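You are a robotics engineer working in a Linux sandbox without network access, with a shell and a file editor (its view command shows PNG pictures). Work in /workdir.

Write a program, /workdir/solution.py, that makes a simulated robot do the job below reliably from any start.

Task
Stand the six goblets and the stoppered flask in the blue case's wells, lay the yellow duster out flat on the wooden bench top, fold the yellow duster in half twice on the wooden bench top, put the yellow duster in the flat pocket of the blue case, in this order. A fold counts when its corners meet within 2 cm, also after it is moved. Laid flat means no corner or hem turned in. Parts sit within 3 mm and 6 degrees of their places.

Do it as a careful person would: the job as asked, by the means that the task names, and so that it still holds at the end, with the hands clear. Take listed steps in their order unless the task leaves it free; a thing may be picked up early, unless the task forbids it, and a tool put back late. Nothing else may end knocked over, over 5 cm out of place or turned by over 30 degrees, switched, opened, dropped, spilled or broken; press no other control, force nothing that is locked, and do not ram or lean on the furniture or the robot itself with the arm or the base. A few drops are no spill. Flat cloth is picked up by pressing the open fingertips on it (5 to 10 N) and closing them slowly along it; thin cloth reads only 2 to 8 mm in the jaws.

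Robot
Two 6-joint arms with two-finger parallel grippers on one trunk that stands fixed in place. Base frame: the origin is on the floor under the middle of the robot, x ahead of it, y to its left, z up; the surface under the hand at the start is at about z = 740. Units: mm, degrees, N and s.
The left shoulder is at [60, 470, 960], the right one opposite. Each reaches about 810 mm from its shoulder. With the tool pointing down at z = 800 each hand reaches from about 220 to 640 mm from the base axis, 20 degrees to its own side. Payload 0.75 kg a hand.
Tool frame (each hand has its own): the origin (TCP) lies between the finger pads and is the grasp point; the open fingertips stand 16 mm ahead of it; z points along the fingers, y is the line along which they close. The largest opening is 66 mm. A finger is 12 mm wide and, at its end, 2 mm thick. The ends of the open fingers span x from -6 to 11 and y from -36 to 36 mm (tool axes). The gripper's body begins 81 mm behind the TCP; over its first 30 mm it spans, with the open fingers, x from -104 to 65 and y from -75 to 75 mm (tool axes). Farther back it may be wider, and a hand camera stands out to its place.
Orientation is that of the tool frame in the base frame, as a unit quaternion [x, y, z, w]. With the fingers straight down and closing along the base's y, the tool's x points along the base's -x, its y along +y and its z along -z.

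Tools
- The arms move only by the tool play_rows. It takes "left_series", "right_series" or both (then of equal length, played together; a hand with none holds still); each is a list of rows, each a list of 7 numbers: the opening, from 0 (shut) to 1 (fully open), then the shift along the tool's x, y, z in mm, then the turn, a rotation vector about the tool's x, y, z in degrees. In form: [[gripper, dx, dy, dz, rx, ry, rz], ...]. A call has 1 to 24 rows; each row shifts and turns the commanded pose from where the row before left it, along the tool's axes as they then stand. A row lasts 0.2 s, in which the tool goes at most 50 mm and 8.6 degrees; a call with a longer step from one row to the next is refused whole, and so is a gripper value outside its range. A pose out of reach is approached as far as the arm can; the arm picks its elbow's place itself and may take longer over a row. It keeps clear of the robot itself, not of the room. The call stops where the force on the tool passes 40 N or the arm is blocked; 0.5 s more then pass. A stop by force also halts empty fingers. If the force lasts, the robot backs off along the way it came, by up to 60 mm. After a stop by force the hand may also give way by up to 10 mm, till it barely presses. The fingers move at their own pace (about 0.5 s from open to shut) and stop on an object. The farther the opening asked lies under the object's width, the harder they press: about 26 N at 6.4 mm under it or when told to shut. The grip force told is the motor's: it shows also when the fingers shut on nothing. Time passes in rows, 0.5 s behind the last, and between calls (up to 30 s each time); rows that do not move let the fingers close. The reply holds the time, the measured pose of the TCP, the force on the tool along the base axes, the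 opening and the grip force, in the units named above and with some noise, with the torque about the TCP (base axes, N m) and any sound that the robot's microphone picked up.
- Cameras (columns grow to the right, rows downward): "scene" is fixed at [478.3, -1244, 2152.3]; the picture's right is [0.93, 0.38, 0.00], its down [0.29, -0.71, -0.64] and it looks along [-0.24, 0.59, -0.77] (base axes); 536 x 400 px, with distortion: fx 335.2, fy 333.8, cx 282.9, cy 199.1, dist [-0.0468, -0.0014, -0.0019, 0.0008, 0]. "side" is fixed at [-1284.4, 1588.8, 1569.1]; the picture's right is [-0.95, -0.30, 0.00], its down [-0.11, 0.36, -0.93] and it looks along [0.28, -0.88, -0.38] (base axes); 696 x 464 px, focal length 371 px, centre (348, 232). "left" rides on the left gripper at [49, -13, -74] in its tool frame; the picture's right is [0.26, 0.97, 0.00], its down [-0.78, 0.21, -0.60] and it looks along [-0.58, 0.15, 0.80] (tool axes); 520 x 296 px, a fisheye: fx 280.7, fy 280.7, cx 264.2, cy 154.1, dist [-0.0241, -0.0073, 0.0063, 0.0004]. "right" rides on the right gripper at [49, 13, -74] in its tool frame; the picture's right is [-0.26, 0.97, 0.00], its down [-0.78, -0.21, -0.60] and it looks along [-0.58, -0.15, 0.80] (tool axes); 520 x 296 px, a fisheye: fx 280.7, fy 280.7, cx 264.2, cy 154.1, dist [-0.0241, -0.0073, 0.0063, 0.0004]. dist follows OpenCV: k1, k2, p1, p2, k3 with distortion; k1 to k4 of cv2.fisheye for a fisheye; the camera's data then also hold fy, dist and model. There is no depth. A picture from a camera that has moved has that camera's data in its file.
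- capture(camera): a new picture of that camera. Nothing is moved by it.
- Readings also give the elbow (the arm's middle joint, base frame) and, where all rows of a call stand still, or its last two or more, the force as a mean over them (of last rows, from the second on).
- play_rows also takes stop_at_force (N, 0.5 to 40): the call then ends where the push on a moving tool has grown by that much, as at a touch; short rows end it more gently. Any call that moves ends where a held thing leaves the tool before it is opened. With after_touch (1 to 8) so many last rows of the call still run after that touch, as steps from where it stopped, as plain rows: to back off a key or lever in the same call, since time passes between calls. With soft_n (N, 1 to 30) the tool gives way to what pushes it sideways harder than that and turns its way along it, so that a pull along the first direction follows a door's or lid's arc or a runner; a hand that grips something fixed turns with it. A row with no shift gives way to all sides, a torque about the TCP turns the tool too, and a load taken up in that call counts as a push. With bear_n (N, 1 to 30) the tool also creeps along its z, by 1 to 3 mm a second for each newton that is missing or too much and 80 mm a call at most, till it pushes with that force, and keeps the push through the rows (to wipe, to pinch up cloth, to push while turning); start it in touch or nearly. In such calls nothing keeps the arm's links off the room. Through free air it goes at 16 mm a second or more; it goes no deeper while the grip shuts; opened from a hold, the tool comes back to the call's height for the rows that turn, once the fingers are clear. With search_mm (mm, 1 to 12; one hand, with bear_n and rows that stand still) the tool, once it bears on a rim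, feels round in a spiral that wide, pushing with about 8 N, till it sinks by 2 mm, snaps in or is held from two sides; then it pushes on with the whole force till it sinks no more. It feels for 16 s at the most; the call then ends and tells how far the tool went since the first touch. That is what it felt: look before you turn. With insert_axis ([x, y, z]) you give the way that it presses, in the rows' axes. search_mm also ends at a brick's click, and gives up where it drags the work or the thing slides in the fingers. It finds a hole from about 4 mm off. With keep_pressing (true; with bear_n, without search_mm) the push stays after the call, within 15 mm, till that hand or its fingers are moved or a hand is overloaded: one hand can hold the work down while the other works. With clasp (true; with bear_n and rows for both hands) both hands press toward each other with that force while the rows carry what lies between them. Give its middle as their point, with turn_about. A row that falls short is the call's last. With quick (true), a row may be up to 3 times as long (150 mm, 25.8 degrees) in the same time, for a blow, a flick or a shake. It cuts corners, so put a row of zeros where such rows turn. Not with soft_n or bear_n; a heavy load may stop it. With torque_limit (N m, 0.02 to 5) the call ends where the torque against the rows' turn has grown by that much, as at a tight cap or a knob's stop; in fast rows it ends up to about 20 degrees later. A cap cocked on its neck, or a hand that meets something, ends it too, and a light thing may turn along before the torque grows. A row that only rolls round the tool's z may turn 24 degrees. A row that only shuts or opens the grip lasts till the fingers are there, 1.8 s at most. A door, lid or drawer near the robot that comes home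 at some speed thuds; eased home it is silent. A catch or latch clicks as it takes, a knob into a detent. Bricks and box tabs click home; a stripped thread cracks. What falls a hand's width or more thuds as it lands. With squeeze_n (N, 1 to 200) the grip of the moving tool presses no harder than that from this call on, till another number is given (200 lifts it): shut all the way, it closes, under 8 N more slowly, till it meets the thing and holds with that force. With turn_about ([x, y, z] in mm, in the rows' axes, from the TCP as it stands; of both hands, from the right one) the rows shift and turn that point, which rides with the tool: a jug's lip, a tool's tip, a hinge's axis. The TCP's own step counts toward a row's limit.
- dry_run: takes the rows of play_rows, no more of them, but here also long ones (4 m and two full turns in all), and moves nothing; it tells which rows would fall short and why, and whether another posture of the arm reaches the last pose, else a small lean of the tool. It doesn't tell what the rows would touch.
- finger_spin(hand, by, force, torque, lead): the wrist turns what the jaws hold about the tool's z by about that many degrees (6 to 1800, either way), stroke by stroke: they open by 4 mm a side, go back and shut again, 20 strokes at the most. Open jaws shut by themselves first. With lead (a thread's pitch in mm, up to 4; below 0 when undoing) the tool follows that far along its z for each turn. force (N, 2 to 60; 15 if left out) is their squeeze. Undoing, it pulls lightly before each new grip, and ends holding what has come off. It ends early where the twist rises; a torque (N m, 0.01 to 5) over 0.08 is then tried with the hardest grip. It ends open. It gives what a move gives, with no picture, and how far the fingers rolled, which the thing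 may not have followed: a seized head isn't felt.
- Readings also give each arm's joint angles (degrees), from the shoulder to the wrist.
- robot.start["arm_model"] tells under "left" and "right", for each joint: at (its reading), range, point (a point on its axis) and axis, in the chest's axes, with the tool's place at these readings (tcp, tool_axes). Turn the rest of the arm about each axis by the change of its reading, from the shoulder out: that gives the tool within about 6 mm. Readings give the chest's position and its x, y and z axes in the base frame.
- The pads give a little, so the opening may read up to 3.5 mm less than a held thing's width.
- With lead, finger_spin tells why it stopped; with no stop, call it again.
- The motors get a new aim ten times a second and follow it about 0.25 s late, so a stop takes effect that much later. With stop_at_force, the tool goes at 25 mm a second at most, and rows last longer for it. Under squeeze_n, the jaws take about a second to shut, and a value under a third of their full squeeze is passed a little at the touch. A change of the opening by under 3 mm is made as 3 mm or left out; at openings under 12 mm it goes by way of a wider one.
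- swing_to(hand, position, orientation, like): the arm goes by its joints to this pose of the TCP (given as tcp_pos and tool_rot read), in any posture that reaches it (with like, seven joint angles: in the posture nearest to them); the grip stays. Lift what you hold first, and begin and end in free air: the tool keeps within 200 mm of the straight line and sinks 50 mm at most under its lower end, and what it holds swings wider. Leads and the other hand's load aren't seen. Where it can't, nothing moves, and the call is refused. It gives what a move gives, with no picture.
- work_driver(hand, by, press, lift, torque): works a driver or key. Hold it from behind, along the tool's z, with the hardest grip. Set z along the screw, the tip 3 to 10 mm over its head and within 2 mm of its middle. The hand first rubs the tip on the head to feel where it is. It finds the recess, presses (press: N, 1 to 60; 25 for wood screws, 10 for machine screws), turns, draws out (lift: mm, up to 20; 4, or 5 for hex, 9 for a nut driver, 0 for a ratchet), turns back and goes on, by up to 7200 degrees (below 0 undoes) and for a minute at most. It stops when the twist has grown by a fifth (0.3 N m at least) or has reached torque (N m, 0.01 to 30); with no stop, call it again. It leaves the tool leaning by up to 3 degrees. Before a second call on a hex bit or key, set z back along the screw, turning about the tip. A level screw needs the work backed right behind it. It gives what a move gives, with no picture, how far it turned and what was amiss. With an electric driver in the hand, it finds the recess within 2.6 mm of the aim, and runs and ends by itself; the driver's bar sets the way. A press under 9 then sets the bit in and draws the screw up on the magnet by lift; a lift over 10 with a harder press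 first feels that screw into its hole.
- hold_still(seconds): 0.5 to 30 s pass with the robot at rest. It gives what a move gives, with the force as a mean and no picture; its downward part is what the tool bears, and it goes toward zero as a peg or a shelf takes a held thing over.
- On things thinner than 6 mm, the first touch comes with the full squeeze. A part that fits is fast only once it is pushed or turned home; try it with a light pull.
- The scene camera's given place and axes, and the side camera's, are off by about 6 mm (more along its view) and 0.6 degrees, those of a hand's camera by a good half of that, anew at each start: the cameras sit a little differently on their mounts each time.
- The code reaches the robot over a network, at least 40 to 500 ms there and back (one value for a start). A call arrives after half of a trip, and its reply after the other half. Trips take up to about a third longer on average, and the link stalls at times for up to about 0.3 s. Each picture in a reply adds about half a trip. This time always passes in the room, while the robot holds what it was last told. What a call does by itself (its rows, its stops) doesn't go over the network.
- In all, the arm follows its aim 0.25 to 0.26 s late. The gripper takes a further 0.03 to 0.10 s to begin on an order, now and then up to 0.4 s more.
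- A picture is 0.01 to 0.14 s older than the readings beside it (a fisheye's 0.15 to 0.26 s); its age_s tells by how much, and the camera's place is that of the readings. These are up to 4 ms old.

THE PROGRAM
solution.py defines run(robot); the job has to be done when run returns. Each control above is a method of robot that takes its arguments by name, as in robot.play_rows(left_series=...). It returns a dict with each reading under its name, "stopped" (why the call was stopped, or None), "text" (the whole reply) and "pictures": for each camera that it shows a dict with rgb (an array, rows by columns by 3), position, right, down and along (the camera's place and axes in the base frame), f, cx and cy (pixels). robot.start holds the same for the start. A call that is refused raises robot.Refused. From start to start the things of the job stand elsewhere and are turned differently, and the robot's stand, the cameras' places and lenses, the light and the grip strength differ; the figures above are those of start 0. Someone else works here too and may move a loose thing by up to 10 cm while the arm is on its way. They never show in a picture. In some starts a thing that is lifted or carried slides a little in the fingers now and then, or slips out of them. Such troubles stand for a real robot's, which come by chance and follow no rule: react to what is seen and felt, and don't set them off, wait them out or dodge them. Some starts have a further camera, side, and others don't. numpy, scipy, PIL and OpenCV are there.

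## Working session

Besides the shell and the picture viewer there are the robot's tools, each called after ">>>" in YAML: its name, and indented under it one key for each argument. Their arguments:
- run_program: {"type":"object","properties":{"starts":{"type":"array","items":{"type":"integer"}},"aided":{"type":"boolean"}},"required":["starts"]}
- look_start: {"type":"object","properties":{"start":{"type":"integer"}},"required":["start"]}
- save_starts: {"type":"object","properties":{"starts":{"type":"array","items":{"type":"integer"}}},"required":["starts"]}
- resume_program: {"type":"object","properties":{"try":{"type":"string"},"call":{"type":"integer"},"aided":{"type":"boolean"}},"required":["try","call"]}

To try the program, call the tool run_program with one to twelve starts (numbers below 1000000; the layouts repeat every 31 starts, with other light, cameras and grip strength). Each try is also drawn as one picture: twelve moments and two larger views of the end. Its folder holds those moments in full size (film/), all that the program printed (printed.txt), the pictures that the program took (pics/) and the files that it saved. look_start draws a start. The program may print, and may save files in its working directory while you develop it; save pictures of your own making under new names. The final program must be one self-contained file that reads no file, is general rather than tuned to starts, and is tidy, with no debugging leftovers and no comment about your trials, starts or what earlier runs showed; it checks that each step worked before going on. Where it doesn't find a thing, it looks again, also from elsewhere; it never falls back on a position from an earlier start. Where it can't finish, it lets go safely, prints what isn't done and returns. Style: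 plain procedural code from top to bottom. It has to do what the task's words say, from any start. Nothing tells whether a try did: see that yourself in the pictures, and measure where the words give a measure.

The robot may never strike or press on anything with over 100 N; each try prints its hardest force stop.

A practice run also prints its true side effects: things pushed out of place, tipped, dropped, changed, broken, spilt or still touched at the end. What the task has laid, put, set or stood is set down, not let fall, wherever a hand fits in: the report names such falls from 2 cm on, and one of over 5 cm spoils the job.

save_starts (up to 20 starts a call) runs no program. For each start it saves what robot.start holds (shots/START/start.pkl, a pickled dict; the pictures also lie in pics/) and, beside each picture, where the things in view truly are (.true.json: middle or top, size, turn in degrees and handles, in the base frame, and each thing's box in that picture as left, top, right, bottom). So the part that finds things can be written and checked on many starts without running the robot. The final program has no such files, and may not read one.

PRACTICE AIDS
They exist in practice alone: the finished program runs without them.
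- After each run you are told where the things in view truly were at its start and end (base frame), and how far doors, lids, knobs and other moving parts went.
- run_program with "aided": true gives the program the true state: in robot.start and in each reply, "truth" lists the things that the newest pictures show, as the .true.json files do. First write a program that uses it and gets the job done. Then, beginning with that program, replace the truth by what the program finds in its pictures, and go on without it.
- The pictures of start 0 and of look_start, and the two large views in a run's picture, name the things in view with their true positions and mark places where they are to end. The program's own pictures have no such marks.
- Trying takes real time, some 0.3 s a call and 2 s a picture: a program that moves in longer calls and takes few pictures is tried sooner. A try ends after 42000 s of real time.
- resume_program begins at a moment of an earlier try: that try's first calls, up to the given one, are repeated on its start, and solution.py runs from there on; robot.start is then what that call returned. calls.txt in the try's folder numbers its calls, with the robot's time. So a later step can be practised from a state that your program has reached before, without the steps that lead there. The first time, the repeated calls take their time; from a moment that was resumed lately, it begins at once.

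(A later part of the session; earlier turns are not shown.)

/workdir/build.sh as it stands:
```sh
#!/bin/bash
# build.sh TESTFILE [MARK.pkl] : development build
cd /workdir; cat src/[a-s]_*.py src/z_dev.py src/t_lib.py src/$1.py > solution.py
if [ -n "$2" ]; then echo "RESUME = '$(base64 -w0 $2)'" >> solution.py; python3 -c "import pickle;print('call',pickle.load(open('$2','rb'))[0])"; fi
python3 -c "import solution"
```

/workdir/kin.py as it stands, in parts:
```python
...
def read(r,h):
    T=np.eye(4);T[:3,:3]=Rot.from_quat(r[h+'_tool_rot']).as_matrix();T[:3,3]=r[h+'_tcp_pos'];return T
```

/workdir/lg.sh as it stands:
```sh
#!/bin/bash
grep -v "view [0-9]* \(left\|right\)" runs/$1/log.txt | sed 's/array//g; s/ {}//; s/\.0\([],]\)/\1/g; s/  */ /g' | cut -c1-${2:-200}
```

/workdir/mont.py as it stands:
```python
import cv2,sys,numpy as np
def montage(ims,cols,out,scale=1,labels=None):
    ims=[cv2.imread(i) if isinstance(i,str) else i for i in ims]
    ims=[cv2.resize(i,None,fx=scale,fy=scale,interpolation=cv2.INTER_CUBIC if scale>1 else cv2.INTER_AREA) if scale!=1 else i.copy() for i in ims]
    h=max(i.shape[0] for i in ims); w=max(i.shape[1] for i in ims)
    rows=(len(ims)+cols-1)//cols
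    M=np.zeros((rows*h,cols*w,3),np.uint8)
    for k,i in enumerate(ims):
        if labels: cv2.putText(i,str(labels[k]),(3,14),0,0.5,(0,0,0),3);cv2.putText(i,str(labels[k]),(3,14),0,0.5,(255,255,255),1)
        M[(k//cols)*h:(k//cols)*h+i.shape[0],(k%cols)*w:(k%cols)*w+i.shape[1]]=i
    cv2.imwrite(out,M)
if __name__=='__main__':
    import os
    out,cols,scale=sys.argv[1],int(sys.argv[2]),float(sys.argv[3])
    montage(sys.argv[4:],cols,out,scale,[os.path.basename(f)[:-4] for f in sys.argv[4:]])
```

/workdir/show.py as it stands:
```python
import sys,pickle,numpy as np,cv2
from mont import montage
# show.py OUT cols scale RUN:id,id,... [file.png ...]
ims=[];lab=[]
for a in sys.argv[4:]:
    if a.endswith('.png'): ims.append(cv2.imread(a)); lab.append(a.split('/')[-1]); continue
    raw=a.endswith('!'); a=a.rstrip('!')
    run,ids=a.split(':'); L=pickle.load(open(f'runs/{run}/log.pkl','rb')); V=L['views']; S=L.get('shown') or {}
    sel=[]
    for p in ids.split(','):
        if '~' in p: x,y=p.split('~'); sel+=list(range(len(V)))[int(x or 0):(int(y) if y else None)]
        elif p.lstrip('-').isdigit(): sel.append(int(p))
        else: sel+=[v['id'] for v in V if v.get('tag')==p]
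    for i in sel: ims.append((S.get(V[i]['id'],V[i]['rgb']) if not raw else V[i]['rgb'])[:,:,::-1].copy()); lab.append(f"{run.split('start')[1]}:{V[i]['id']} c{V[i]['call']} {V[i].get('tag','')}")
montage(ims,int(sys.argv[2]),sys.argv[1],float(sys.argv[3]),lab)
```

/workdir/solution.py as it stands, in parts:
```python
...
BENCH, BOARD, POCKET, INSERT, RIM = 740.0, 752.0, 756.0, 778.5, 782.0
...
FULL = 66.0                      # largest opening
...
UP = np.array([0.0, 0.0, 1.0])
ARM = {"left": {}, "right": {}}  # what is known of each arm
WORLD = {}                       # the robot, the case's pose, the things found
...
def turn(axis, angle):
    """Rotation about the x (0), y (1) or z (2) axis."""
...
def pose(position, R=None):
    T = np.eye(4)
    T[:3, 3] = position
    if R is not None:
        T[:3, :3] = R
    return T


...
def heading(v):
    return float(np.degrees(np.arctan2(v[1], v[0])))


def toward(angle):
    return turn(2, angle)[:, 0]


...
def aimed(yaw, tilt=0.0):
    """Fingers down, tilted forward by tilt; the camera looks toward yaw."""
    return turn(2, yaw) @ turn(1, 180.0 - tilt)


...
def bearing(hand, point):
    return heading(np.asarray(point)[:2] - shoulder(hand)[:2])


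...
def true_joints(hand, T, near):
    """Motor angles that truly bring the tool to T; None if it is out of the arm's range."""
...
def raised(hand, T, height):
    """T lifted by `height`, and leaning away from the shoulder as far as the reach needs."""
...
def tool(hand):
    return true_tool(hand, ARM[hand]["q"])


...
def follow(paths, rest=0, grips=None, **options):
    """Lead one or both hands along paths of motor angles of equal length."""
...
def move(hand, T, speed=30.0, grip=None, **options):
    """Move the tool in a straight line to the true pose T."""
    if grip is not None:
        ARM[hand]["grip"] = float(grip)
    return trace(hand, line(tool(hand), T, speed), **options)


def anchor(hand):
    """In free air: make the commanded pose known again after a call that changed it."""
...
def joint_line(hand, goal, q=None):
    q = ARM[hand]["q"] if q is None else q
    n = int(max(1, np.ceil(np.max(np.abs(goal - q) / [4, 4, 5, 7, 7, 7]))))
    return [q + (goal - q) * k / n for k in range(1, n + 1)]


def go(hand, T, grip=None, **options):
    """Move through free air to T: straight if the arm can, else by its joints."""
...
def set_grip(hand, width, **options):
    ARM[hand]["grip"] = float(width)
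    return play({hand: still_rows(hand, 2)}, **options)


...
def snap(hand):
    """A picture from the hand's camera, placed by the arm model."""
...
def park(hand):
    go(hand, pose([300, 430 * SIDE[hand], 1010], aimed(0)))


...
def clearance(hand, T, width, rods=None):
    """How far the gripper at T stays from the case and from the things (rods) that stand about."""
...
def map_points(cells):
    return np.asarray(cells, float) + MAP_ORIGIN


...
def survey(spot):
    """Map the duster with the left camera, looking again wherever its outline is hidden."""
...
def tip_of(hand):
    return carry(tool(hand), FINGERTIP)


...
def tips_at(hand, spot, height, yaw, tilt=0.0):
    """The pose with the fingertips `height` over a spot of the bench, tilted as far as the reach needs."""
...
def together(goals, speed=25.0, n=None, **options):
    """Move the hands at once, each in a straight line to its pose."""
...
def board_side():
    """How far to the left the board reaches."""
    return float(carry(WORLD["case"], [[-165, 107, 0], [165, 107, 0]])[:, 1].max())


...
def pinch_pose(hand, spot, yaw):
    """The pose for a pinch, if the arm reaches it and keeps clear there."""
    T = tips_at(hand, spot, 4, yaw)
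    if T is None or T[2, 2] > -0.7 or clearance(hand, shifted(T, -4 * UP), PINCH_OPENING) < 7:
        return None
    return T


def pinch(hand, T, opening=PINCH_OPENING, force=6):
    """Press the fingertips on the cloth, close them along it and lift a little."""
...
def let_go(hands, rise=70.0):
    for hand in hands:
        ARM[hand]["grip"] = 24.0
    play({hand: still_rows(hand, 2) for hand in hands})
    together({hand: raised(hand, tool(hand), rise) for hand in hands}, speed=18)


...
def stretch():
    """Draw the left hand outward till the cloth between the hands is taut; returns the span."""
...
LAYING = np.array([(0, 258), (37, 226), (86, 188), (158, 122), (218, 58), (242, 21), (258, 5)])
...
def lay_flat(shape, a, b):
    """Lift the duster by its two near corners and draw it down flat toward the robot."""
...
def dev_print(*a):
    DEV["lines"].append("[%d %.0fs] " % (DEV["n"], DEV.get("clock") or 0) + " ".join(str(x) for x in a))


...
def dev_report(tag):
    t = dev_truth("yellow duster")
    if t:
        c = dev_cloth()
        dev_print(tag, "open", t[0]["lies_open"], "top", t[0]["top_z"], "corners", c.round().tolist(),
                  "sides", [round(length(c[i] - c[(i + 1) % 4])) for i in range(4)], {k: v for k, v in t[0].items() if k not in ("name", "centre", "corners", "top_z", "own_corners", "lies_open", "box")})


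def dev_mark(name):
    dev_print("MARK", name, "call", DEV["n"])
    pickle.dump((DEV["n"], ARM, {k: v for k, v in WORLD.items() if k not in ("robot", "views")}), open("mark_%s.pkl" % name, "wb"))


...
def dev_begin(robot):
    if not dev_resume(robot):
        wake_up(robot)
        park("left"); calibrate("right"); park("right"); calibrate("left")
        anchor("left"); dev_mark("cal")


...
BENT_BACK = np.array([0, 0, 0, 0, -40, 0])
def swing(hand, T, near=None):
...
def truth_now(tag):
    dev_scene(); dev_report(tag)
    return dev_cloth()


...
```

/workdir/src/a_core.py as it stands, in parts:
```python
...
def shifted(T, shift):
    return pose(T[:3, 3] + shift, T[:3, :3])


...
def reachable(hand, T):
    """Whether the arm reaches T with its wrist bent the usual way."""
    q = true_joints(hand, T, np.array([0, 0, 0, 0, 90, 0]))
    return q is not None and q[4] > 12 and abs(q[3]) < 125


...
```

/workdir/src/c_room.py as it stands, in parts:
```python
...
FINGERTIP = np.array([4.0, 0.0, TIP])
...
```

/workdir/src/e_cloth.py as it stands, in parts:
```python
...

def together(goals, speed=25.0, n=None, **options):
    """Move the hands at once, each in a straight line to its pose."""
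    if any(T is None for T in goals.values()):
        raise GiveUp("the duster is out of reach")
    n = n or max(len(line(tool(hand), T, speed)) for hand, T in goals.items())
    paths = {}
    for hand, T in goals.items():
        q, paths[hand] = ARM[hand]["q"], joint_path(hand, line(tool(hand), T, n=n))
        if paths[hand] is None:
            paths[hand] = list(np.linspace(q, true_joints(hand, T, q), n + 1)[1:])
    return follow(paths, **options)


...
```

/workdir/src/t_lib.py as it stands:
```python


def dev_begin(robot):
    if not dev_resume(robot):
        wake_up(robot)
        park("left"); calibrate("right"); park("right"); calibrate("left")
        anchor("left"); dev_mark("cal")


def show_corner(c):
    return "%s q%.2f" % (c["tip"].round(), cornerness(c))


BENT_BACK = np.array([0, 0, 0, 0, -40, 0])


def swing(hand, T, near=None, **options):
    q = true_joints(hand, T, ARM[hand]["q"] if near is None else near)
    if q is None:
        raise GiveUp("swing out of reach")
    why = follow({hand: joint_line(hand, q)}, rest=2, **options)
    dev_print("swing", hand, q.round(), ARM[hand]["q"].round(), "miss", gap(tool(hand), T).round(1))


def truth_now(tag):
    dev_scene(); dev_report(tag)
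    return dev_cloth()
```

View /workdir/v/a.png

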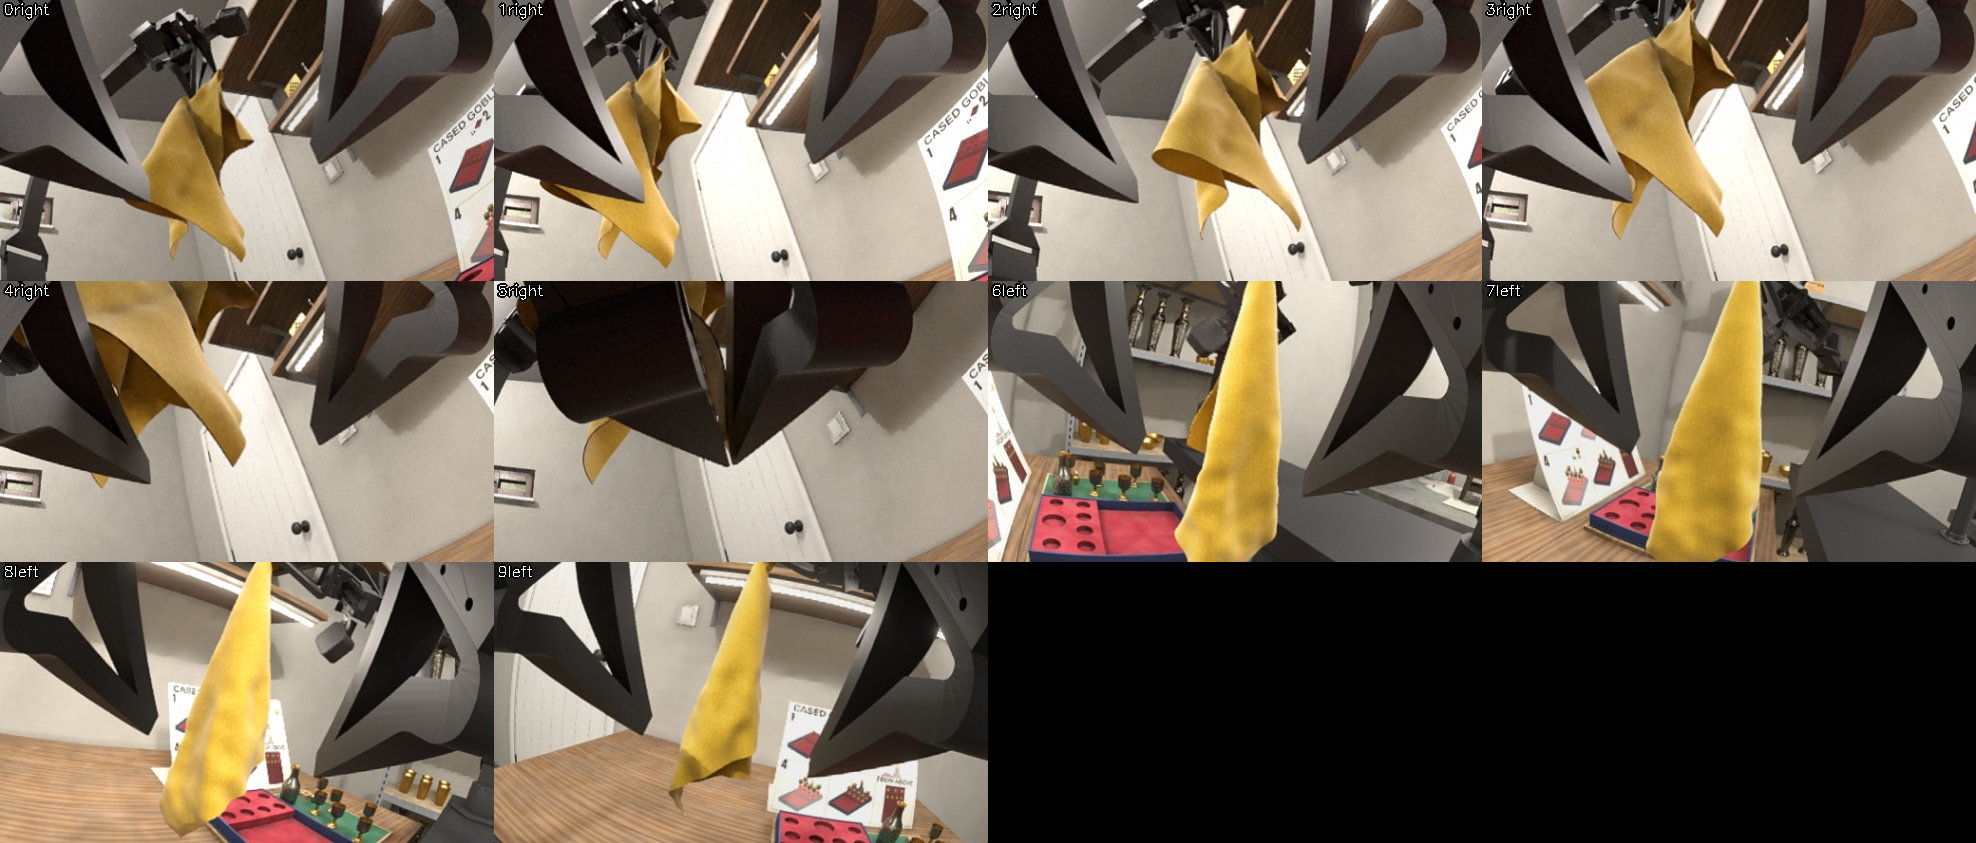

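```bash
cd /workdir
cat > src/t_air2.py <<'EOF'


def both(goals, nears={}, **options):
    qs = {h: true_joints(h, T, nears.get(h, ARM[h]["q"])) for h, T in goals.items()}
    n = max(len(joint_line(h, q)) for h, q in qs.items())
    follow({h: list(np.linspace(ARM[h]["q"], q, n + 1)[1:]) for h, q in qs.items()}, **options)


def lowest(tag):
    c = truth_now(tag)
    return c[c[:, 2].argmin()]


def held(a, u, height, span):
    return {"right": tips_at("right", a, height, bearing("right", a)),
            "left": tips_at("left", a + span * u, height, heading(-u))}


def main(robot):
    dev_begin(robot)
    H = np.array([350.0, board_side() + 85])
    P = lowest("hung")
    go("left", tips_at("left", H, tip_of("left")[2] - BENCH + 1060 - P[2], bearing("left", H)), rest=6)
    P = lowest("hung"); yaw = bearing("right", P); R = aimed(yaw, 135)
    set_grip("right", FULL)
    swing("right", pose([330, -200, 1000], aimed(45, 10)))
    swing("right", pose(P - 130 * toward(yaw) - 20 * UP, aimed(yaw, 90)), BENT_BACK); snap("right")
    swing("right", pose(P - 60 * R[:, 2], R), BENT_BACK); snap("right")
    P = lowest("hung")
    move("right", pose(P + 14 * UP - 4 * R[:, 2], R), speed=15, rest=2); snap("right")
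    set_grip("right", 0); dev_print("width", ARM["right"]["width"]); dev_mark("air1")
    A = tool("right")[:3, 3]
    go("left", tips_at("left", A[:2] + 170 * toward(yaw)[:2], A[2] + 60 - BENCH, bearing("left", H)))
    both({"right": pose(A + 60 * UP, aimed(yaw, 85) @ turn(2, 80)), "left": tips_at("left", A[:2] + 150 * toward(yaw)[:2], A[2] - 30 - BENCH, bearing("left", H))})
    both({"right": pose([*H, 1200], aimed(yaw, 85) @ turn(2, 150)), "left": tips_at("left", H + 90 * toward(yaw)[:2], 1020 - BENCH, bearing("left", H) - 30)})
    set_grip("left", FULL)
    go("left", pose([330, 420, 1000], aimed(-90)), rest=6); dev_mark("corner1")
    P = lowest("corner1"); R = aimed(-100, 85)
    swing("left", pose(P + 20 * UP - 120 * R[:, 2], R), np.array([0, 0, 0, 70, 90, -90])); snap("left")
    P = lowest("corner1")
    move("left", pose(P + 16 * UP - 4 * R[:, 2], R), speed=15, rest=2); snap("left")
    set_grip("left", 0); dev_print("width", ARM["left"]["width"]); dev_mark("air2")
    a, u = np.array([420.0, board_side() + 10]), toward(55)[:2]
    mid = {"right": pose([380, H[1] - 40, 1150], aimed(yaw, 75) @ turn(2, 75)), "left": pose([400, H[1] + 130, 950], aimed(-110, 45))}
    both(mid, {"right": np.array([0, 0, 0, 0, 10, 90])}); truth_now("mid")
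    both(held(a, u, 270, 320), {"right": np.array([0, 0, 0, 0, 30, 0])})
    both(held(a, u, 270, 345), rest=6); truth_now("diagonal"); dev_mark("diagonal"); snap("left"); snap("right")
    dev_print([(ARM[h]["width"], tool(h)[:3, 3].round()) for h in ARM])
    v = toward(145)[:2]
    for ahead, height in LAYING * [0.75, 0.75]:
        together(held(a + ahead * v * 0.85, u, max(height, 8), 345), speed=20)
    truth_now("laid"); let_go(list(ARM)); park("right")
    shape = survey(np.array([450.0, 250.0])); dev_report("triangle"); anchor("left"); dev_mark("triangle")
EOF
./build.sh t_air2 runs/025_start5/mark_hung.pkl; cat > v/chk.py <<'EOF'
import sys,pickle; sys.path.insert(0,'/workdir')
from solution import *
n,arm,world=pickle.load(open('/workdir/runs/025_start5/mark_hung.pkl','rb'))
for h in ARM: ARM[h].update(arm[h])
WORLD.update(world)
H=np.array([350.,board_side()+85]); P=np.r_[354,160,1060.]; yaw=bearing("right",P); R=aimed(yaw,135)
J=lambda h,T,n=np.array([0,0,0,0,60,0]): print(None if T is None else true_joints(h,T,n))
J("left",tips_at("left",H,560,bearing("left",H)))
for T in (pose(P - 130 * toward(yaw) - 20 * UP, aimed(yaw, 90)),pose(P - 60 * R[:, 2], R),pose(P+14*UP,R),pose(P + 74 * UP, aimed(yaw, 85) @ turn(2, 80)),pose([*H, 1200], aimed(yaw, 85) @ turn(2, 150))): J("right",T,BENT_BACK)
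D=np.r_[370,220,840.]; R=aimed(-100,85)
for b in (120,0): J("left",pose(D+20*UP-b*R[:,2],R),np.array([0, 0, 0, 70, 90, -90]))
J("right",pose([380, H[1] - 40, 1150], aimed(yaw, 75) @ turn(2, 75)),np.array([0,0,0,0,10,90])); J("left",pose([400, H[1] + 130, 950], aimed(-110, 45)))
a, u = np.array([420.0, board_side() + 10]), toward(55)[:2]; v = toward(145)[:2]
for ahead,height in [(0,270)]+list(LAYING*.75):
    g=held(a+ahead*v*.85,u,max(height,8),345); print((a+ahead*v*.85).round(),[(None if T is None else (round(np.degrees(np.arccos(-T[2,2]))),round(clearance(h,T,0)))) for h,T in g.items()])
EOF
python3 v/chk.py
```

```text
call 45
[42.6  3.  41.1  3.9 98.5 -0.3]
[ 65.2  15.1 115.2   0.  -40.6   3. ]
[ 65.   57.   73.8  -0.6 -86.2   3.4]
[ 65.   58.   58.8  -0.6 -72.1   3.4]
[65.1 29.2 68.6  7.  -3.2 75.9]
[ 66.4  33.1  49.4  -8.2  12.2 161. ]
[ -10.4   39.9  111.8   72.5   95.6 -152.5]
[   7.8   39.7  116.7   89.    86.9 -155.4]
[61.4 28.2 60.6 10.8 16.1 66.7]
[   3.3   14.8  103.9   46.1   81.2 -120.4]
[420. 104.] [(40, 299), None]
[420. 104.] [(32, 150), None]
[401. 117.] [(32, 128), (0, 258)]
[375. 135.] [(30, 107), (0, 230)]
[337. 161.] [(32, 83), (0, 180)]
[306. 183.] [(34, 44), (0, 132)]
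[294. 192.] [(38, 30), (0, 105)]
[285. 198.] [(42, 25), (0, 97)]
```

```bash
cd /workdir && python3 - <<'EOF'
p='/workdir/src/e_cloth.py'; s=open(p).read()
s=s.replace('''def together(goals''','''def leaning(hand, spot, height, yaw, least=0.0):
    """As tips_at, but leaning away from the shoulder whatever the yaw."""
    tip = np.array([spot[0], spot[1], BENCH + height])
    ahead = bearing(hand, tip)
    for lean in np.arange(least, 91, 2.0):
        R = aimed(ahead, lean) @ turn(2, ahead - yaw)
        T = pose(tip - R @ FINGERTIP, R)
        if reachable(hand, T) and reachable(hand, shifted(T, 8 * toward(ahead))):
            return T
    return None


def together(goals''')
open(p,'w').write(s)
p='/workdir/src/t_air2.py'; s=open(p).read()
s=s.replace('"left": tips_at("left", a + span * u, height, heading(-u))}','"left": leaning("left", a + span * u, height, heading(-u))}')
open(p,'w').write(s)
EOF
./build.sh t_air2 runs/025_start5/mark_hung.pkl; python3 v/chk.py | tail -8
```

```text
call 45
[420. 104.] [(40, 299), (12, 342)]
[420. 104.] [(32, 150), (4, 279)]
[401. 117.] [(32, 128), (0, 258)]
[375. 135.] [(30, 107), (0, 230)]
[337. 161.] [(32, 83), (0, 180)]
[306. 183.] [(34, 44), (0, 132)]
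[294. 192.] [(38, 30), (0, 105)]
[285. 198.] [(42, 25), (0, 97)]
```

>>> resume_program:
  try: "025_start5"
  call: 45
  aided: true

```text
start 5: the program ran to its end; ended at 145 s after 47 calls; force stops 0; side effects: none; picture: runs/027_start5/film.png
truly, at the start (base frame, mm): small goblet middle [320.0, -175.0, 782.0], turned -90.0 degrees; small goblet middle [544.0, -304.0, 782.0], turned 91.0 degrees; small goblet middle [402.0, -183.0, 782.0], turned 148.0 degrees; small goblet middle [356.0, -273.0, 782.0], turned -117.0 degrees; small goblet middle [473.0, -201.0, 782.0], turned 78.0 degrees; small goblet middle [460.0, -260.0, 782.0], turned -90.0 degrees; engraved flask middle [555.0, -175.0, 805.0], turned -90.0 degrees; flask stopper middle [523.0, -251.0, 771.0], turned -90.0 degrees; yellow duster middle [470.0, 350.0, 756.0], its own corners [[368.0, 333.0, 741.0], [398.0, 370.0, 766.0], [571.0, 409.0, 741.0], [481.0, 261.0, 741.0]], 28% lying open; wooden bench top top [630.0, 110.0, 740.0], turned 90.0 degrees; flat pocket of the blue case top [385.0, -17.0, 756.0], turned 90.0 degrees; goblet set board middle [445.0, -110.0, 753.0], turned -90.0 degrees; blue presentation case middle [445.0, -17.0, 767.0], turned -90.0 degrees
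truly, at the end (base frame, mm): small goblet middle [320.0, -175.0, 782.0], turned -90.0 degrees; small goblet middle [544.0, -304.0, 782.0], turned 91.0 degrees; small goblet middle [402.0, -183.0, 782.0], turned 148.0 degrees; small goblet middle [356.0, -273.0, 782.0], turned -117.0 degrees; small goblet middle [473.0, -201.0, 782.0], turned 78.0 degrees; small goblet middle [460.0, -260.0, 782.0], turned -90.0 degrees; engraved flask middle [555.0, -175.0, 805.0], turned -90.0 degrees; flask stopper middle [523.0, -251.0, 771.0], turned -90.0 degrees; yellow duster middle [422.0, 304.0, 744.0], its own corners [[303.0, 152.0, 746.0], [496.0, 241.0, 742.0], [522.0, 472.0, 741.0], [504.0, 253.0, 746.0]], 39% lying open; wooden bench top top [630.0, 110.0, 740.0], turned 90.0 degrees; flat pocket of the blue case top [385.0, -17.0, 756.0], turned 90.0 degrees; blue presentation case middle [445.0, -17.0, 767.0], turned -90.0 degrees; goblet set board middle [445.0, -110.0, 753.0], turned -90.0 degrees
```

```bash
cd /workdir && ./lg.sh 027_start5 220 | grep -v swing; cat > up.py <<'EOF'
import pickle,numpy as np,cv2,sys
from mont import montage
# up.py RUN cols scale [ids] : views turned upright (+ maps) -> v/a.png
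L=pickle.load(open('/workdir/runs/%s/log.pkl'%sys.argv[1],'rb')); V=L['views']; S=L.get('shown') or {}
if len(sys.argv)>4: V=[V[int(i)] for i in sys.argv[4].split(',')]
ims=[];lab=[]
for v in V:
    ims.append(v['rgb'][::-1,::-1,::-1].copy()); lab.append(str(v['id'])+v['hand'][0]+' c%d'%v['call'])
    if v['id'] in S: ims.append(cv2.resize(S[v['id']][:,:,::-1],(296,296),interpolation=cv2.INTER_AREA)); lab.append('map')
montage(ims,int(sys.argv[2]),'/workdir/v/a.png',float(sys.argv[3]),lab)
EOF
python3 up.py 027_start5 4 0.95
```

```text
[46 71s] hung open 0.14 top 1135.0 corners [[354, 161, 899], [310, 237, 925], [379, 144, 1026], [360, 175, 974]] sides [92, 153, 63, 77]
[48 74s] hung open 0.13 top 1308.0 corners [[319, 154, 1048], [360, 228, 1072], [394, 141, 1208], [349, 124, 1147]] sides [88, 165, 78, 107]
[55 86s] hung open 0.13 top 1310.0 corners [[323, 152, 1051], [359, 229, 1075], [394, 142, 1211], [348, 125, 1149]] sides [88, 165, 79, 104]
[58 91s] width 1.6
[58 91s] MARK air1 call 58
[63 103s] MARK corner1 call 63
[64 103s] corner1 open 0.1 top 1204.0 corners [[346, 166, 1200], [297, 182, 988], [384, 217, 845], [301, 194, 938]] sides [218, 171, 127, 267]
[67 107s] corner1 open 0.11 top 1203.0 corners [[346, 166, 1200], [297, 186, 987], [391, 210, 845], [301, 201, 938]] sides [219, 172, 130, 268]
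[70 113s] width 1.0
[70 113s] MARK air2 call 70
[72 116s] mid open 0.2 top 1153.0 corners [[376, 127, 1153], [384, 121, 928], [405, 317, 943], [398, 105, 890]] sides [225, 198, 219, 265]
[75 122s] diagonal open 0.25 top 1038.0 corners [[412, 91, 1034], [510, 232, 838], [619, 394, 1028], [525, 239, 843]] sides [260, 272, 259, 267]
[75 122s] MARK diagonal call 75
[77 122s] [(1, ([ 614., 386., 1025.])), (1.6, ([ 417., 96., 1023.]))]
[85 132s] laid open 0.36 top 779.0 corners [[279, 181, 774], [492, 244, 742], [488, 487, 765], [500, 256, 746]] sides [224, 244, 232, 235]
[92 145s] map view 8 n 4 area 29261.0 open 0.39
[92 145s] triangle open 0.39 top 756.0 corners [[299, 154, 746], [492, 244, 742], [517, 475, 741], [500, 256, 746]] sides [213, 232, 220, 225]
[92 145s] MARK triangle call 92
[92 145s] real time 178
```

View /workdir/v/a.png

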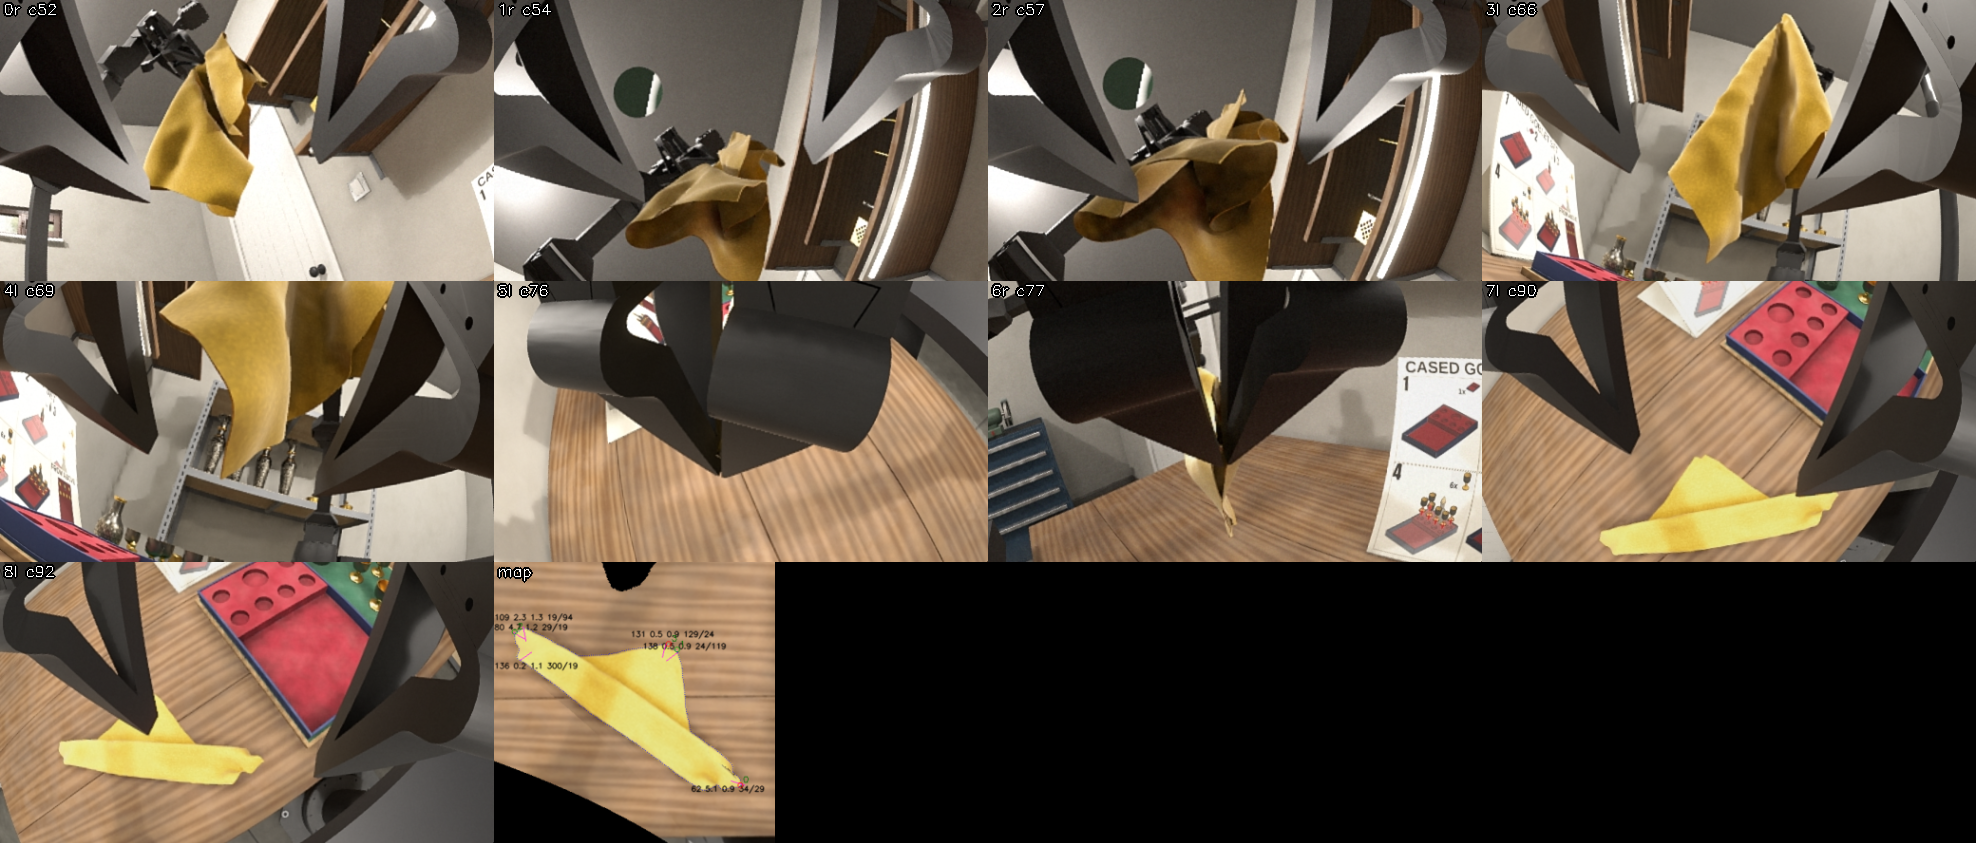

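```bash
cd /workdir
cat > src/t_air3.py <<'EOF'
ROLL = 0


def both(goals, nears={}, **options):
    qs = {h: true_joints(h, T, nears.get(h, ARM[h]["q"])) for h, T in goals.items()}
    n = max(len(joint_line(h, q)) for h, q in qs.items())
    follow({h: list(np.linspace(ARM[h]["q"], q, n + 1)[1:]) for h, q in qs.items()}, **options)


def lowest(tag):
    c = truth_now(tag)
    return c[c[:, 2].argmin()]


def held(a, u, height, span, least=45, yaw=None, right_height=None):
    return {"right": leaning("right", a, right_height or height, bearing("right", a), least),
            "left": leaning("left", a + span * u, height, heading(-u) if yaw is None else yaw)}


def at_tip(P, R):
    return pose(P + 17 * UP + 7 * R[:, 2] - R @ FINGERTIP, R)


def main(robot):
    dev_begin(robot)
    shape = survey(np.array([500.0, 320.0])); dev_report("heap")
    depth = cv2.distanceTransform(shape["patch"].astype(np.uint8), cv2.DIST_L2, 5)
    spot = map_points(np.unravel_index(depth.argmax(), depth.shape))
    pinch("left", pinch_pose("left", spot, bearing("left", spot)))
    H = np.array([340.0, board_side() + 80])
    go("left", raised("left", tool("left"), 280))
    go("left", tips_at("left", H, 560, bearing("left", H)), rest=6)
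    P = lowest("hung")
    go("left", tips_at("left", tip_of("left")[:2] + H - P[:2], tip_of("left")[2] - BENCH + 1065 - P[2], bearing("left", H)), rest=6)
    P = lowest("hung"); yaw = bearing("right", P); R = aimed(yaw, 135)
    set_grip("right", FULL)
    swing("right", pose([330, -200, 1000], aimed(45, 10)))
    for dy in (-45, 45):
        swing("right", pose(P - 130 * toward(yaw) + dy * toward(yaw + 90) + 0 * UP, aimed(yaw, 75)), BENT_BACK); snap("right")
    swing("right", shifted(at_tip(P, R), -60 * R[:, 2]), BENT_BACK)
    P = lowest("hung")
    move("right", at_tip(P, R), speed=15, rest=2)
    set_grip("right", 0); dev_print("width", ARM["right"]["width"]); dev_mark("air1")
    A = tip_of("right")
    go("left", tips_at("left", A[:2] + 170 * toward(yaw)[:2], A[2] + 60 - BENCH, bearing("left", H)))
    both({"right": pose(A + 50 * UP, aimed(yaw, 85) @ turn(2, ROLL / 2)), "left": tips_at("left", A[:2] + 150 * toward(yaw)[:2], A[2] - 30 - BENCH, bearing("left", H))})
    T = leaning("right", H, 455, yaw); T = T @ pose([0, 0, 0], turn(2, ROLL))
    both({"right": T, "left": tips_at("left", H + 90 * toward(yaw)[:2], 1020 - BENCH, bearing("left", H) - 30)})
    set_grip("left", FULL)
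    go("left", pose([330, 420, 1000], aimed(-90)), rest=6); dev_mark("corner1")
    P = lowest("corner1"); R = aimed(-100, 85)
    for dy in (-45, 45):
        swing("left", pose(P + 50 * UP - 130 * R[:, 2] + dy * R[:, 1], aimed(-100, 65)), np.array([0, 0, 0, 70, 90, -90])); snap("left")
    swing("left", shifted(at_tip(P, R), -60 * R[:, 2]))
    P = lowest("corner1")
    move("left", at_tip(P, R), speed=15, rest=2)
    set_grip("left", 0); dev_print("width", ARM["left"]["width"]); dev_mark("air2")
    u = toward(80)[:2]; v = toward(-10)[:2]; a = np.array([245.0, board_side() + 85])
    mid = {"right": pose([310, H[1] - 10, 1130], aimed(yaw, 70) @ turn(2, ROLL / 2)), "left": pose([350, H[1] + 150, 930], aimed(-100, 45))}
    both(mid, {"right": np.array([0, 0, 0, 0, 10, ROLL / 2])})
    both(held(a, u, 240, 320), {"right": np.array([0, 0, 0, 0, 30, 0])})
    both(held(a, u, 240, 345), rest=4); truth_now("diagonal"); dev_mark("diagonal")
    for ahead, height in [(0, 190), (30, 160), (66, 132), (120, 85), (165, 40), (195, 6)]:
        together(held(a + ahead * v, u, height, 345, right_height=max(height, 50)), speed=20)
    truth_now("laid"); let_go(["left"])
    shape = survey(np.array([330.0, 330.0])); dev_report("triangle"); anchor("left"); dev_mark("triangle")
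    apex = shape["outline"][np.argmin(shape["outline"] @ v + 1000 * shape["doubtful"])]
    pinch("left", pinch_pose("left", apex + 36 * v, heading(v))); truth_now("pinched"); dev_mark("pinched")
    u = np.array([0.0, 1.0])
    together(held(np.array([360, board_side() + 55]), u, 150, 200, yaw=-35))
    together(held(np.array([340, board_side() + 55]), u, 320, 215, yaw=-60))
    span = stretch() - 6; truth_now("hanging")
    for x, h in [(540, 300)] + [(540 - ahead, height) for ahead, height in LAYING]:
        together(held(np.array([x, board_side() + np.interp(x, (300, 550), (55, 42))]), u, h, span, yaw=-55), speed=20)
    truth_now("laid"); let_go(list(ARM)); park("right")
    shape = survey(np.array([420.0, 280.0])); dev_report("flat"); anchor("left"); dev_mark("flat")
EOF
./build.sh t_air3; cat > v/chk.py <<'EOF'
import sys,pickle; sys.path.insert(0,'/workdir')
from solution import *
for st in (5,0):
  n,arm,world=pickle.load(open('/workdir/runs/025_start%d/mark_hung.pkl'%st,'rb'))
  for h in ARM: ARM[h].update(arm[h])
  WORLD.update(world)
  H=np.array([340.,board_side()+80]); P=np.r_[H,1065.]; yaw=bearing("right",P); R=aimed(yaw,135)
  J=lambda h,T,n=np.array([0,0,0,0,60,0]): print(None if T is None else true_joints(h,T,n))
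  for T in (pose(P - 130 * toward(yaw), aimed(yaw, 75)),shifted(at_tip(P, R), -60 * R[:, 2]),at_tip(P,R),leaning("right", H, 455, yaw)): J("right",T,BENT_BACK)
  S=lambda g:[(None if T is None else (round(np.degrees(np.arccos(-T[2,2]))),round(clearance(h,T,0)))) for h,T in g.items()]
  u = toward(80)[:2]; v = toward(-10)[:2]; a = np.array([245.0, board_side() + 85])
  print([S(held(a + ahead * v, u, height, 345, right_height=max(height, 50))) for ahead, height in [(0,240),(0, 190), (30, 160), (66, 132), (120, 85), (165, 40), (195, 6)]])
  u=np.array([0,1.]); print([S(held(np.array([x, board_side() + np.interp(x, (300, 550), (55, 42))]), u, h, 240, yaw=-55)) for x, h in [(340,320),(540, 300)] + [(540 - ahead, height) for ahead, height in LAYING]])
EOF
python3 v/chk.py
```

```text
[ 66.7   9.3 106.2   2.  -10.9   1.1]
[ 66.5  54.2  75.6  -0.6 -85.1   3.4]
[ 66.5  56.9  60.1  -0.6 -72.3   3.4]
[66.7 32.  42.  -1.4 33.7  4.3]
[[(45, 260), (0, 329)], [(45, 175), (0, 279)], [(45, 142), (0, 249)], [(45, 111), (0, 221)], [(45, 63), (0, 174)], [(45, 30), (0, 129)], [(45, 31), (0, 95)]]
[[(45, 340), (0, 409)], [(73, 268), (0, 389)], [(69, 233), (0, 347)], [(57, 223), (0, 315)], [(47, 152), (0, 277)], [(45, 94), (0, 211)], [(45, 36), (0, 147)], [None, (0, 110)], [None, (0, 94)]]
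[ 63.5  -4.9 124.6  -0.2 -15.3  -1.8]
None
[ 63.2  42.6  90.2  -2.9 -88.4   0.5]
[63.4 23.9 42.7 -3.6 60.9  1.3]
[[(45, 260), (0, 329)], [(45, 176), (0, 279)], [(45, 144), (0, 249)], [None, (0, 221)], [None, (0, 174)], [None, (0, 129)], [None, (0, 95)]]
[[(45, 340), (0, 409)], [(49, 312), (6, 382)], [(45, 278), (0, 347)], [(45, 246), (0, 315)], [(45, 153), (0, 277)], [None, (0, 211)], [None, (0, 147)], [None, (0, 110)], [None, (0, 94)]]
```

```bash
cd /workdir && sed -i 's/least=45/least=25/; s/H = np.array(\[340.0, board_side() + 80\])/H = np.array([340.0, 170.0])/' src/t_air3.py && sed -i 's/H=np.array(\[340.,board_side()+80\])/H=np.array([340.,170])/' v/chk.py && ./build.sh t_air3 && python3 v/chk.py | grep -c None
```

```text
0
```

>>> run_program:
  starts: [0,5]
  aided: true

```text
start 0: the program ran to its end; ended at 193 s after 117 calls; force stops 0; side effects: none; picture: runs/028_start0/film.png
truly, at the start (base frame, mm): small goblet middle [298.0, -294.0, 782.0], turned -166.0 degrees; small goblet middle [320.0, -360.0, 782.0], turned -90.0 degrees; small goblet middle [403.0, -401.0, 782.0], turned -44.0 degrees; small goblet middle [371.0, -333.0, 782.0], turned 104.0 degrees; small goblet middle [476.0, -309.0, 782.0], turned 21.0 degrees; small goblet middle [460.0, -360.0, 782.0], turned -90.0 degrees; engraved flask middle [555.0, -275.0, 805.0], turned -90.0 degrees; flask stopper middle [586.0, -402.0, 771.0], turned -147.0 degrees; yellow duster middle [487.0, 283.0, 756.0], its own corners [[417.0, 275.0, 741.0], [419.0, 335.0, 764.0], [610.0, 336.0, 741.0], [460.0, 209.0, 745.0]], 25% lying open; wooden bench top top [630.0, 10.0, 740.0], turned 90.0 degrees; flat pocket of the blue case top [384.0, -117.0, 756.0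], turned 90.0 degrees; goblet set board middle [445.0, -210.0, 753.0], turned -90.0 degrees; blue presentation case middle [445.0, -117.0, 767.0], turned -90.0 degrees; goblet set leaflet middle [797.0, -202.0, 873.0], turned -97.0 degrees
truly, at the end (base frame, mm): small goblet middle [298.0, -294.0, 782.0], turned -166.0 degrees; small goblet middle [320.0, -360.0, 782.0], turned -90.0 degrees; small goblet middle [403.0, -401.0, 782.0], turned -44.0 degrees; small goblet middle [371.0, -333.0, 782.0], turned 104.0 degrees; small goblet middle [476.0, -309.0, 782.0], turned 21.0 degrees; small goblet middle [460.0, -360.0, 782.0], turned -90.0 degrees; engraved flask middle [555.0, -275.0, 805.0], turned -90.0 degrees; flask stopper middle [586.0, -402.0, 771.0], turned -147.0 degrees; yellow duster middle [414.0, 52.0, 751.0], its own corners [[275.0, 36.0, 760.0], [287.0, 37.0, 765.0], [387.0, 45.0, 741.0], [468.0, 18.0, 740.0]], 29% lying open; wooden bench top top [630.0, 10.0, 740.0], turned 90.0 degrees; flat pocket of the blue case top [384.0, -117.0, 756.0], turned 90.0 degrees; blue presentation case middle [445.0, -117.0, 767.0], turned -90.0 degrees; goblet set board middle [445.0, -210.0, 753.0], turned -90.0 degrees

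start 5: the program ran to its end; ended at 196 s after 119 calls; force stops 0; side effects: none; picture: runs/028_start5/film.png
truly, at the start (base frame, mm): small goblet middle [320.0, -175.0, 782.0], turned -90.0 degrees; small goblet middle [544.0, -304.0, 782.0], turned 91.0 degrees; small goblet middle [402.0, -183.0, 782.0], turned 148.0 degrees; small goblet middle [356.0, -273.0, 782.0], turned -117.0 degrees; small goblet middle [473.0, -201.0, 782.0], turned 78.0 degrees; small goblet middle [460.0, -260.0, 782.0], turned -90.0 degrees; engraved flask middle [555.0, -175.0, 805.0], turned -90.0 degrees; flask stopper middle [523.0, -251.0, 771.0], turned -90.0 degrees; yellow duster middle [470.0, 350.0, 756.0], its own corners [[368.0, 333.0, 741.0], [398.0, 370.0, 766.0], [571.0, 409.0, 741.0], [481.0, 261.0, 741.0]], 28% lying open; wooden bench top top [630.0, 110.0, 740.0], turned 90.0 degrees; flat pocket of the blue case top [385.0, -17.0, 756.0], turned 90.0 degrees; goblet set board middle [445.0, -110.0, 753.0], turned -90.0 degrees; blue presentation case middle [445.0, -17.0, 767.0], turned -90.0 degrees
truly, at the end (base frame, mm): small goblet middle [320.0, -175.0, 782.0], turned -90.0 degrees; small goblet middle [544.0, -304.0, 782.0], turned 91.0 degrees; small goblet middle [402.0, -183.0, 782.0], turned 148.0 degrees; small goblet middle [356.0, -273.0, 782.0], turned -117.0 degrees; small goblet middle [473.0, -201.0, 782.0], turned 78.0 degrees; small goblet middle [460.0, -260.0, 782.0], turned -90.0 degrees; engraved flask middle [555.0, -175.0, 805.0], turned -90.0 degrees; flask stopper middle [523.0, -251.0, 771.0], turned -90.0 degrees; yellow duster middle [455.0, 152.0, 750.0], its own corners [[268.0, 156.0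, 761.0], [490.0, 214.0, 741.0], [512.0, 175.0, 742.0], [489.0, 175.0, 740.0]], 32% lying open; wooden bench top top [630.0, 110.0, 740.0], turned 90.0 degrees; flat pocket of the blue case top [385.0, -17.0, 756.0], turned 90.0 degrees; blue presentation case middle [445.0, -17.0, 767.0], turned -90.0 degrees; goblet set board middle [445.0, -110.0, 753.0], turned -90.0 degrees
```

```bash
cd /workdir && for s in 0 5; do ./lg.sh 028_start$s 200 | grep -v "swing\|MARK\| hung\|heap"; done; python3 show.py v/a.png 4 1.0 028_start0:map 028_start5:map
```

```text
[30 42s] map view 12 n 5 area 20197.0 open 0.25
[34 48s] pinch left [527. 310. 744.] yaw -19 tilt 0 down [ 0.9 0.5 -0.7 0.1 -0.5 0.3] [-6.6 2.6 10.4]
[35 58s] shut [ 4. 2.6 -0.4 0.1 -0.8 0.3] width 1.9
[52 87s] width 1.9
[58 99s] corner1 open 0.14 top 1220.0 corners [[327, 147, 1200], [331, 154, 1213], [272, 116, 978], [332, 119, 980]] sides [15, 245, 60, 222]
[64 106s] corner1 open 0.13 top 1221.0 corners [[327, 147, 1200], [332, 154, 1213], [266, 119, 980], [324, 125, 981]] sides [16, 245, 58, 220]
[66 110s] width 0.0
[70 116s] diagonal open 0.13 top 1003.0 corners [[239, 71, 1001], [244, 81, 1003], [169, 57, 765], [239, 51, 761]] sides [11, 251, 70, 241]
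[77 125s] laid open 0.3 top 814.0 corners [[428, 39, 811], [435, 47, 814], [239, -5, 741], [266, 28, 741]] sides [11, 215, 43, 177]
[83 136s] map view 18 n 5 area 20586.0 open 0.3
[83 136s] triangle open 0.3 top 814.0 corners [[428, 40, 811], [435, 48, 814], [240, -5, 741], [266, 27, 741]] sides [11, 214, 41, 177]
[85 142s] stopped: out of reach
[86 142s] stopped: out of reach
[87 143s] stopped: out of reach
[87 143s] pinch left [278. 50. 744.] yaw -10 tilt 0 down [ -4.3 -2.1 154.4 -0.5 -0. 0.2] [ 1.2 -0.9 4.3]
[88 144s] stopped: out of reach
[89 146s] stopped: out of reach
[90 147s] stopped: out of reach
[90 147s] shut [ -4.8 -1.8 152.7 -0.4 0.1 0.1] width 23.7
[91 148s] stopped: out of reach
[93 149s] pinched open 0.3 top 813.0 corners [[428, 40, 810], [435, 48, 813], [240, -5, 741], [266, 27, 741]] sides [11, 214, 41, 176]
[96 158s] stretch [ 2.4 31.1 3.4] span 248 [(0, ([ 8.3, -5.9, 3.4])), (1.9, ([ -9. , -17.4, -8.8]))]
[97 162s] stretch [ 1.8 33.2 -1.2] span 281 [(0, ([ 9.7, -5.7, 4.9])), (1.9, ([ -7. , -13.6, -6.6]))]
[98 166s] stretch [ 1. 32.8 -0.2] span 314 [(0, ([ 9.8, -4.5, 5. ])), (1.9, ([ -5.7, -10.8, -4.8]))]
[101 167s] hanging open 0.12 top 1082.0 corners [[332, 41, 1079], [338, 51, 1082], [255, 24, 844], [324, 31, 839]] sides [11, 253, 69, 240]
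[110 181s] laid open 0.29 top 774.0 corners [[280, 43, 766], [284, 53, 770], [376, 52, 741], [459, 27, 741]] sides [12, 96, 86, 182]
[117 192s] map view 20 n 2 area 22978.0 open 0.29
[117 192s] flat open 0.29 top 773.0 corners [[266, 41, 760], [278, 43, 765], [377, 52, 741], [459, 27, 740]] sides [13, 103, 85, 195]
[117 192s] real time 331
[34 47s] map view 14 n 5 area 21065.0 open 0.28
[38 54s] pinch left [497. 377. 744.] yaw -12 tilt 0 down [ 1.7 0.7 -3. 0. -0.1 -0.2] [-3.7 1.3 10. ]
[39 59s] shut [ 3.2 -0.5 -2.5 0.2 -0.4 0. ] width 1.8
[56 89s] width 1.6
[62 100s] corner1 open 0.1 top 1217.0 corners [[332, 150, 1209], [296, 185, 974], [320, 233, 850], [311, 146, 965]] sides [240, 135, 145, 245]
[68 108s] corner1 open 0.1 top 1217.0 corners [[332, 150, 1209], [300, 187, 973], [324, 235, 850], [315, 145, 964]] sides [241, 134, 146, 246]
[70 112s] width 1.6
[74 118s] diagonal open 0.23 top 1005.0 corners [[241, 171, 1004], [265, 341, 796], [309, 533, 984], [279, 359, 816]] sides [270, 272, 244, 269]
[81 127s] laid open 0.48 top 818.0 corners [[431, 134, 815], [298, 323, 741], [502, 498, 749], [325, 339, 741]] sides [242, 269, 238, 242]
[87 136s] map view 20 n 4 area 41756.0 open 0.5
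[87 136s] triangle open 0.5 top 815.0 corners [[430, 133, 812], [298, 323, 741], [503, 498, 741], [325, 338, 741]] sides [242, 270, 239, 241]
[91 143s] pinch left [332. 316. 744.] yaw -11 tilt 0 down [-0.4 0.3 -1.3 -0.2 -0.1 -0.5] [-0.2 -0.2 10.1]
[92 148s] shut [ 0.3 0.7 -1. -0.2 -0.1 -0.5] width 0.0
[95 150s] pinched open 0.52 top 812.0 corners [[430, 133, 809], [292, 312, 741], [484, 500, 741], [320, 326, 741]] sides [236, 269, 239, 232]
[98 158s] stretch [ 1.2 30.3 3.3] span 244 [(0, ([ 7.4, -2.8, 1.8])), (1.6, ([ 7.8, 16.6, 1.9]))]
[99 162s] stretch [-1.5 26.4 -0.9] span 270 [(0, ([ 8.7, -2.4, 3.4])), (1.6, ([10.1, 21.5, 5.2]))]
[100 166s] stretch [-1.7 31.6 -1.9] span 303 [(0, ([ 8.7, -1.5, 3.5])), (1.6, ([ 8.6, 18.1, 3.9]))]
[103 168s] hanging open 0.1 top 1092.0 corners [[334, 137, 1087], [347, 223, 838], [389, 224, 741], [330, 201, 836]] sides [264, 106, 114, 259]
[112 182s] laid open 0.31 top 775.0 corners [[286, 140, 773], [485, 217, 741], [508, 178, 744], [485, 178, 740]] sides [216, 45, 23, 206]
[119 196s] map view 22 n 2 area 23954.0 open 0.32
[119 196s] flat open 0.32 top 771.0 corners [[264, 158, 761], [486, 217, 741], [508, 178, 742], [485, 178, 740]] sides [230, 45, 23, 223]
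[119 196s] real time 320
```

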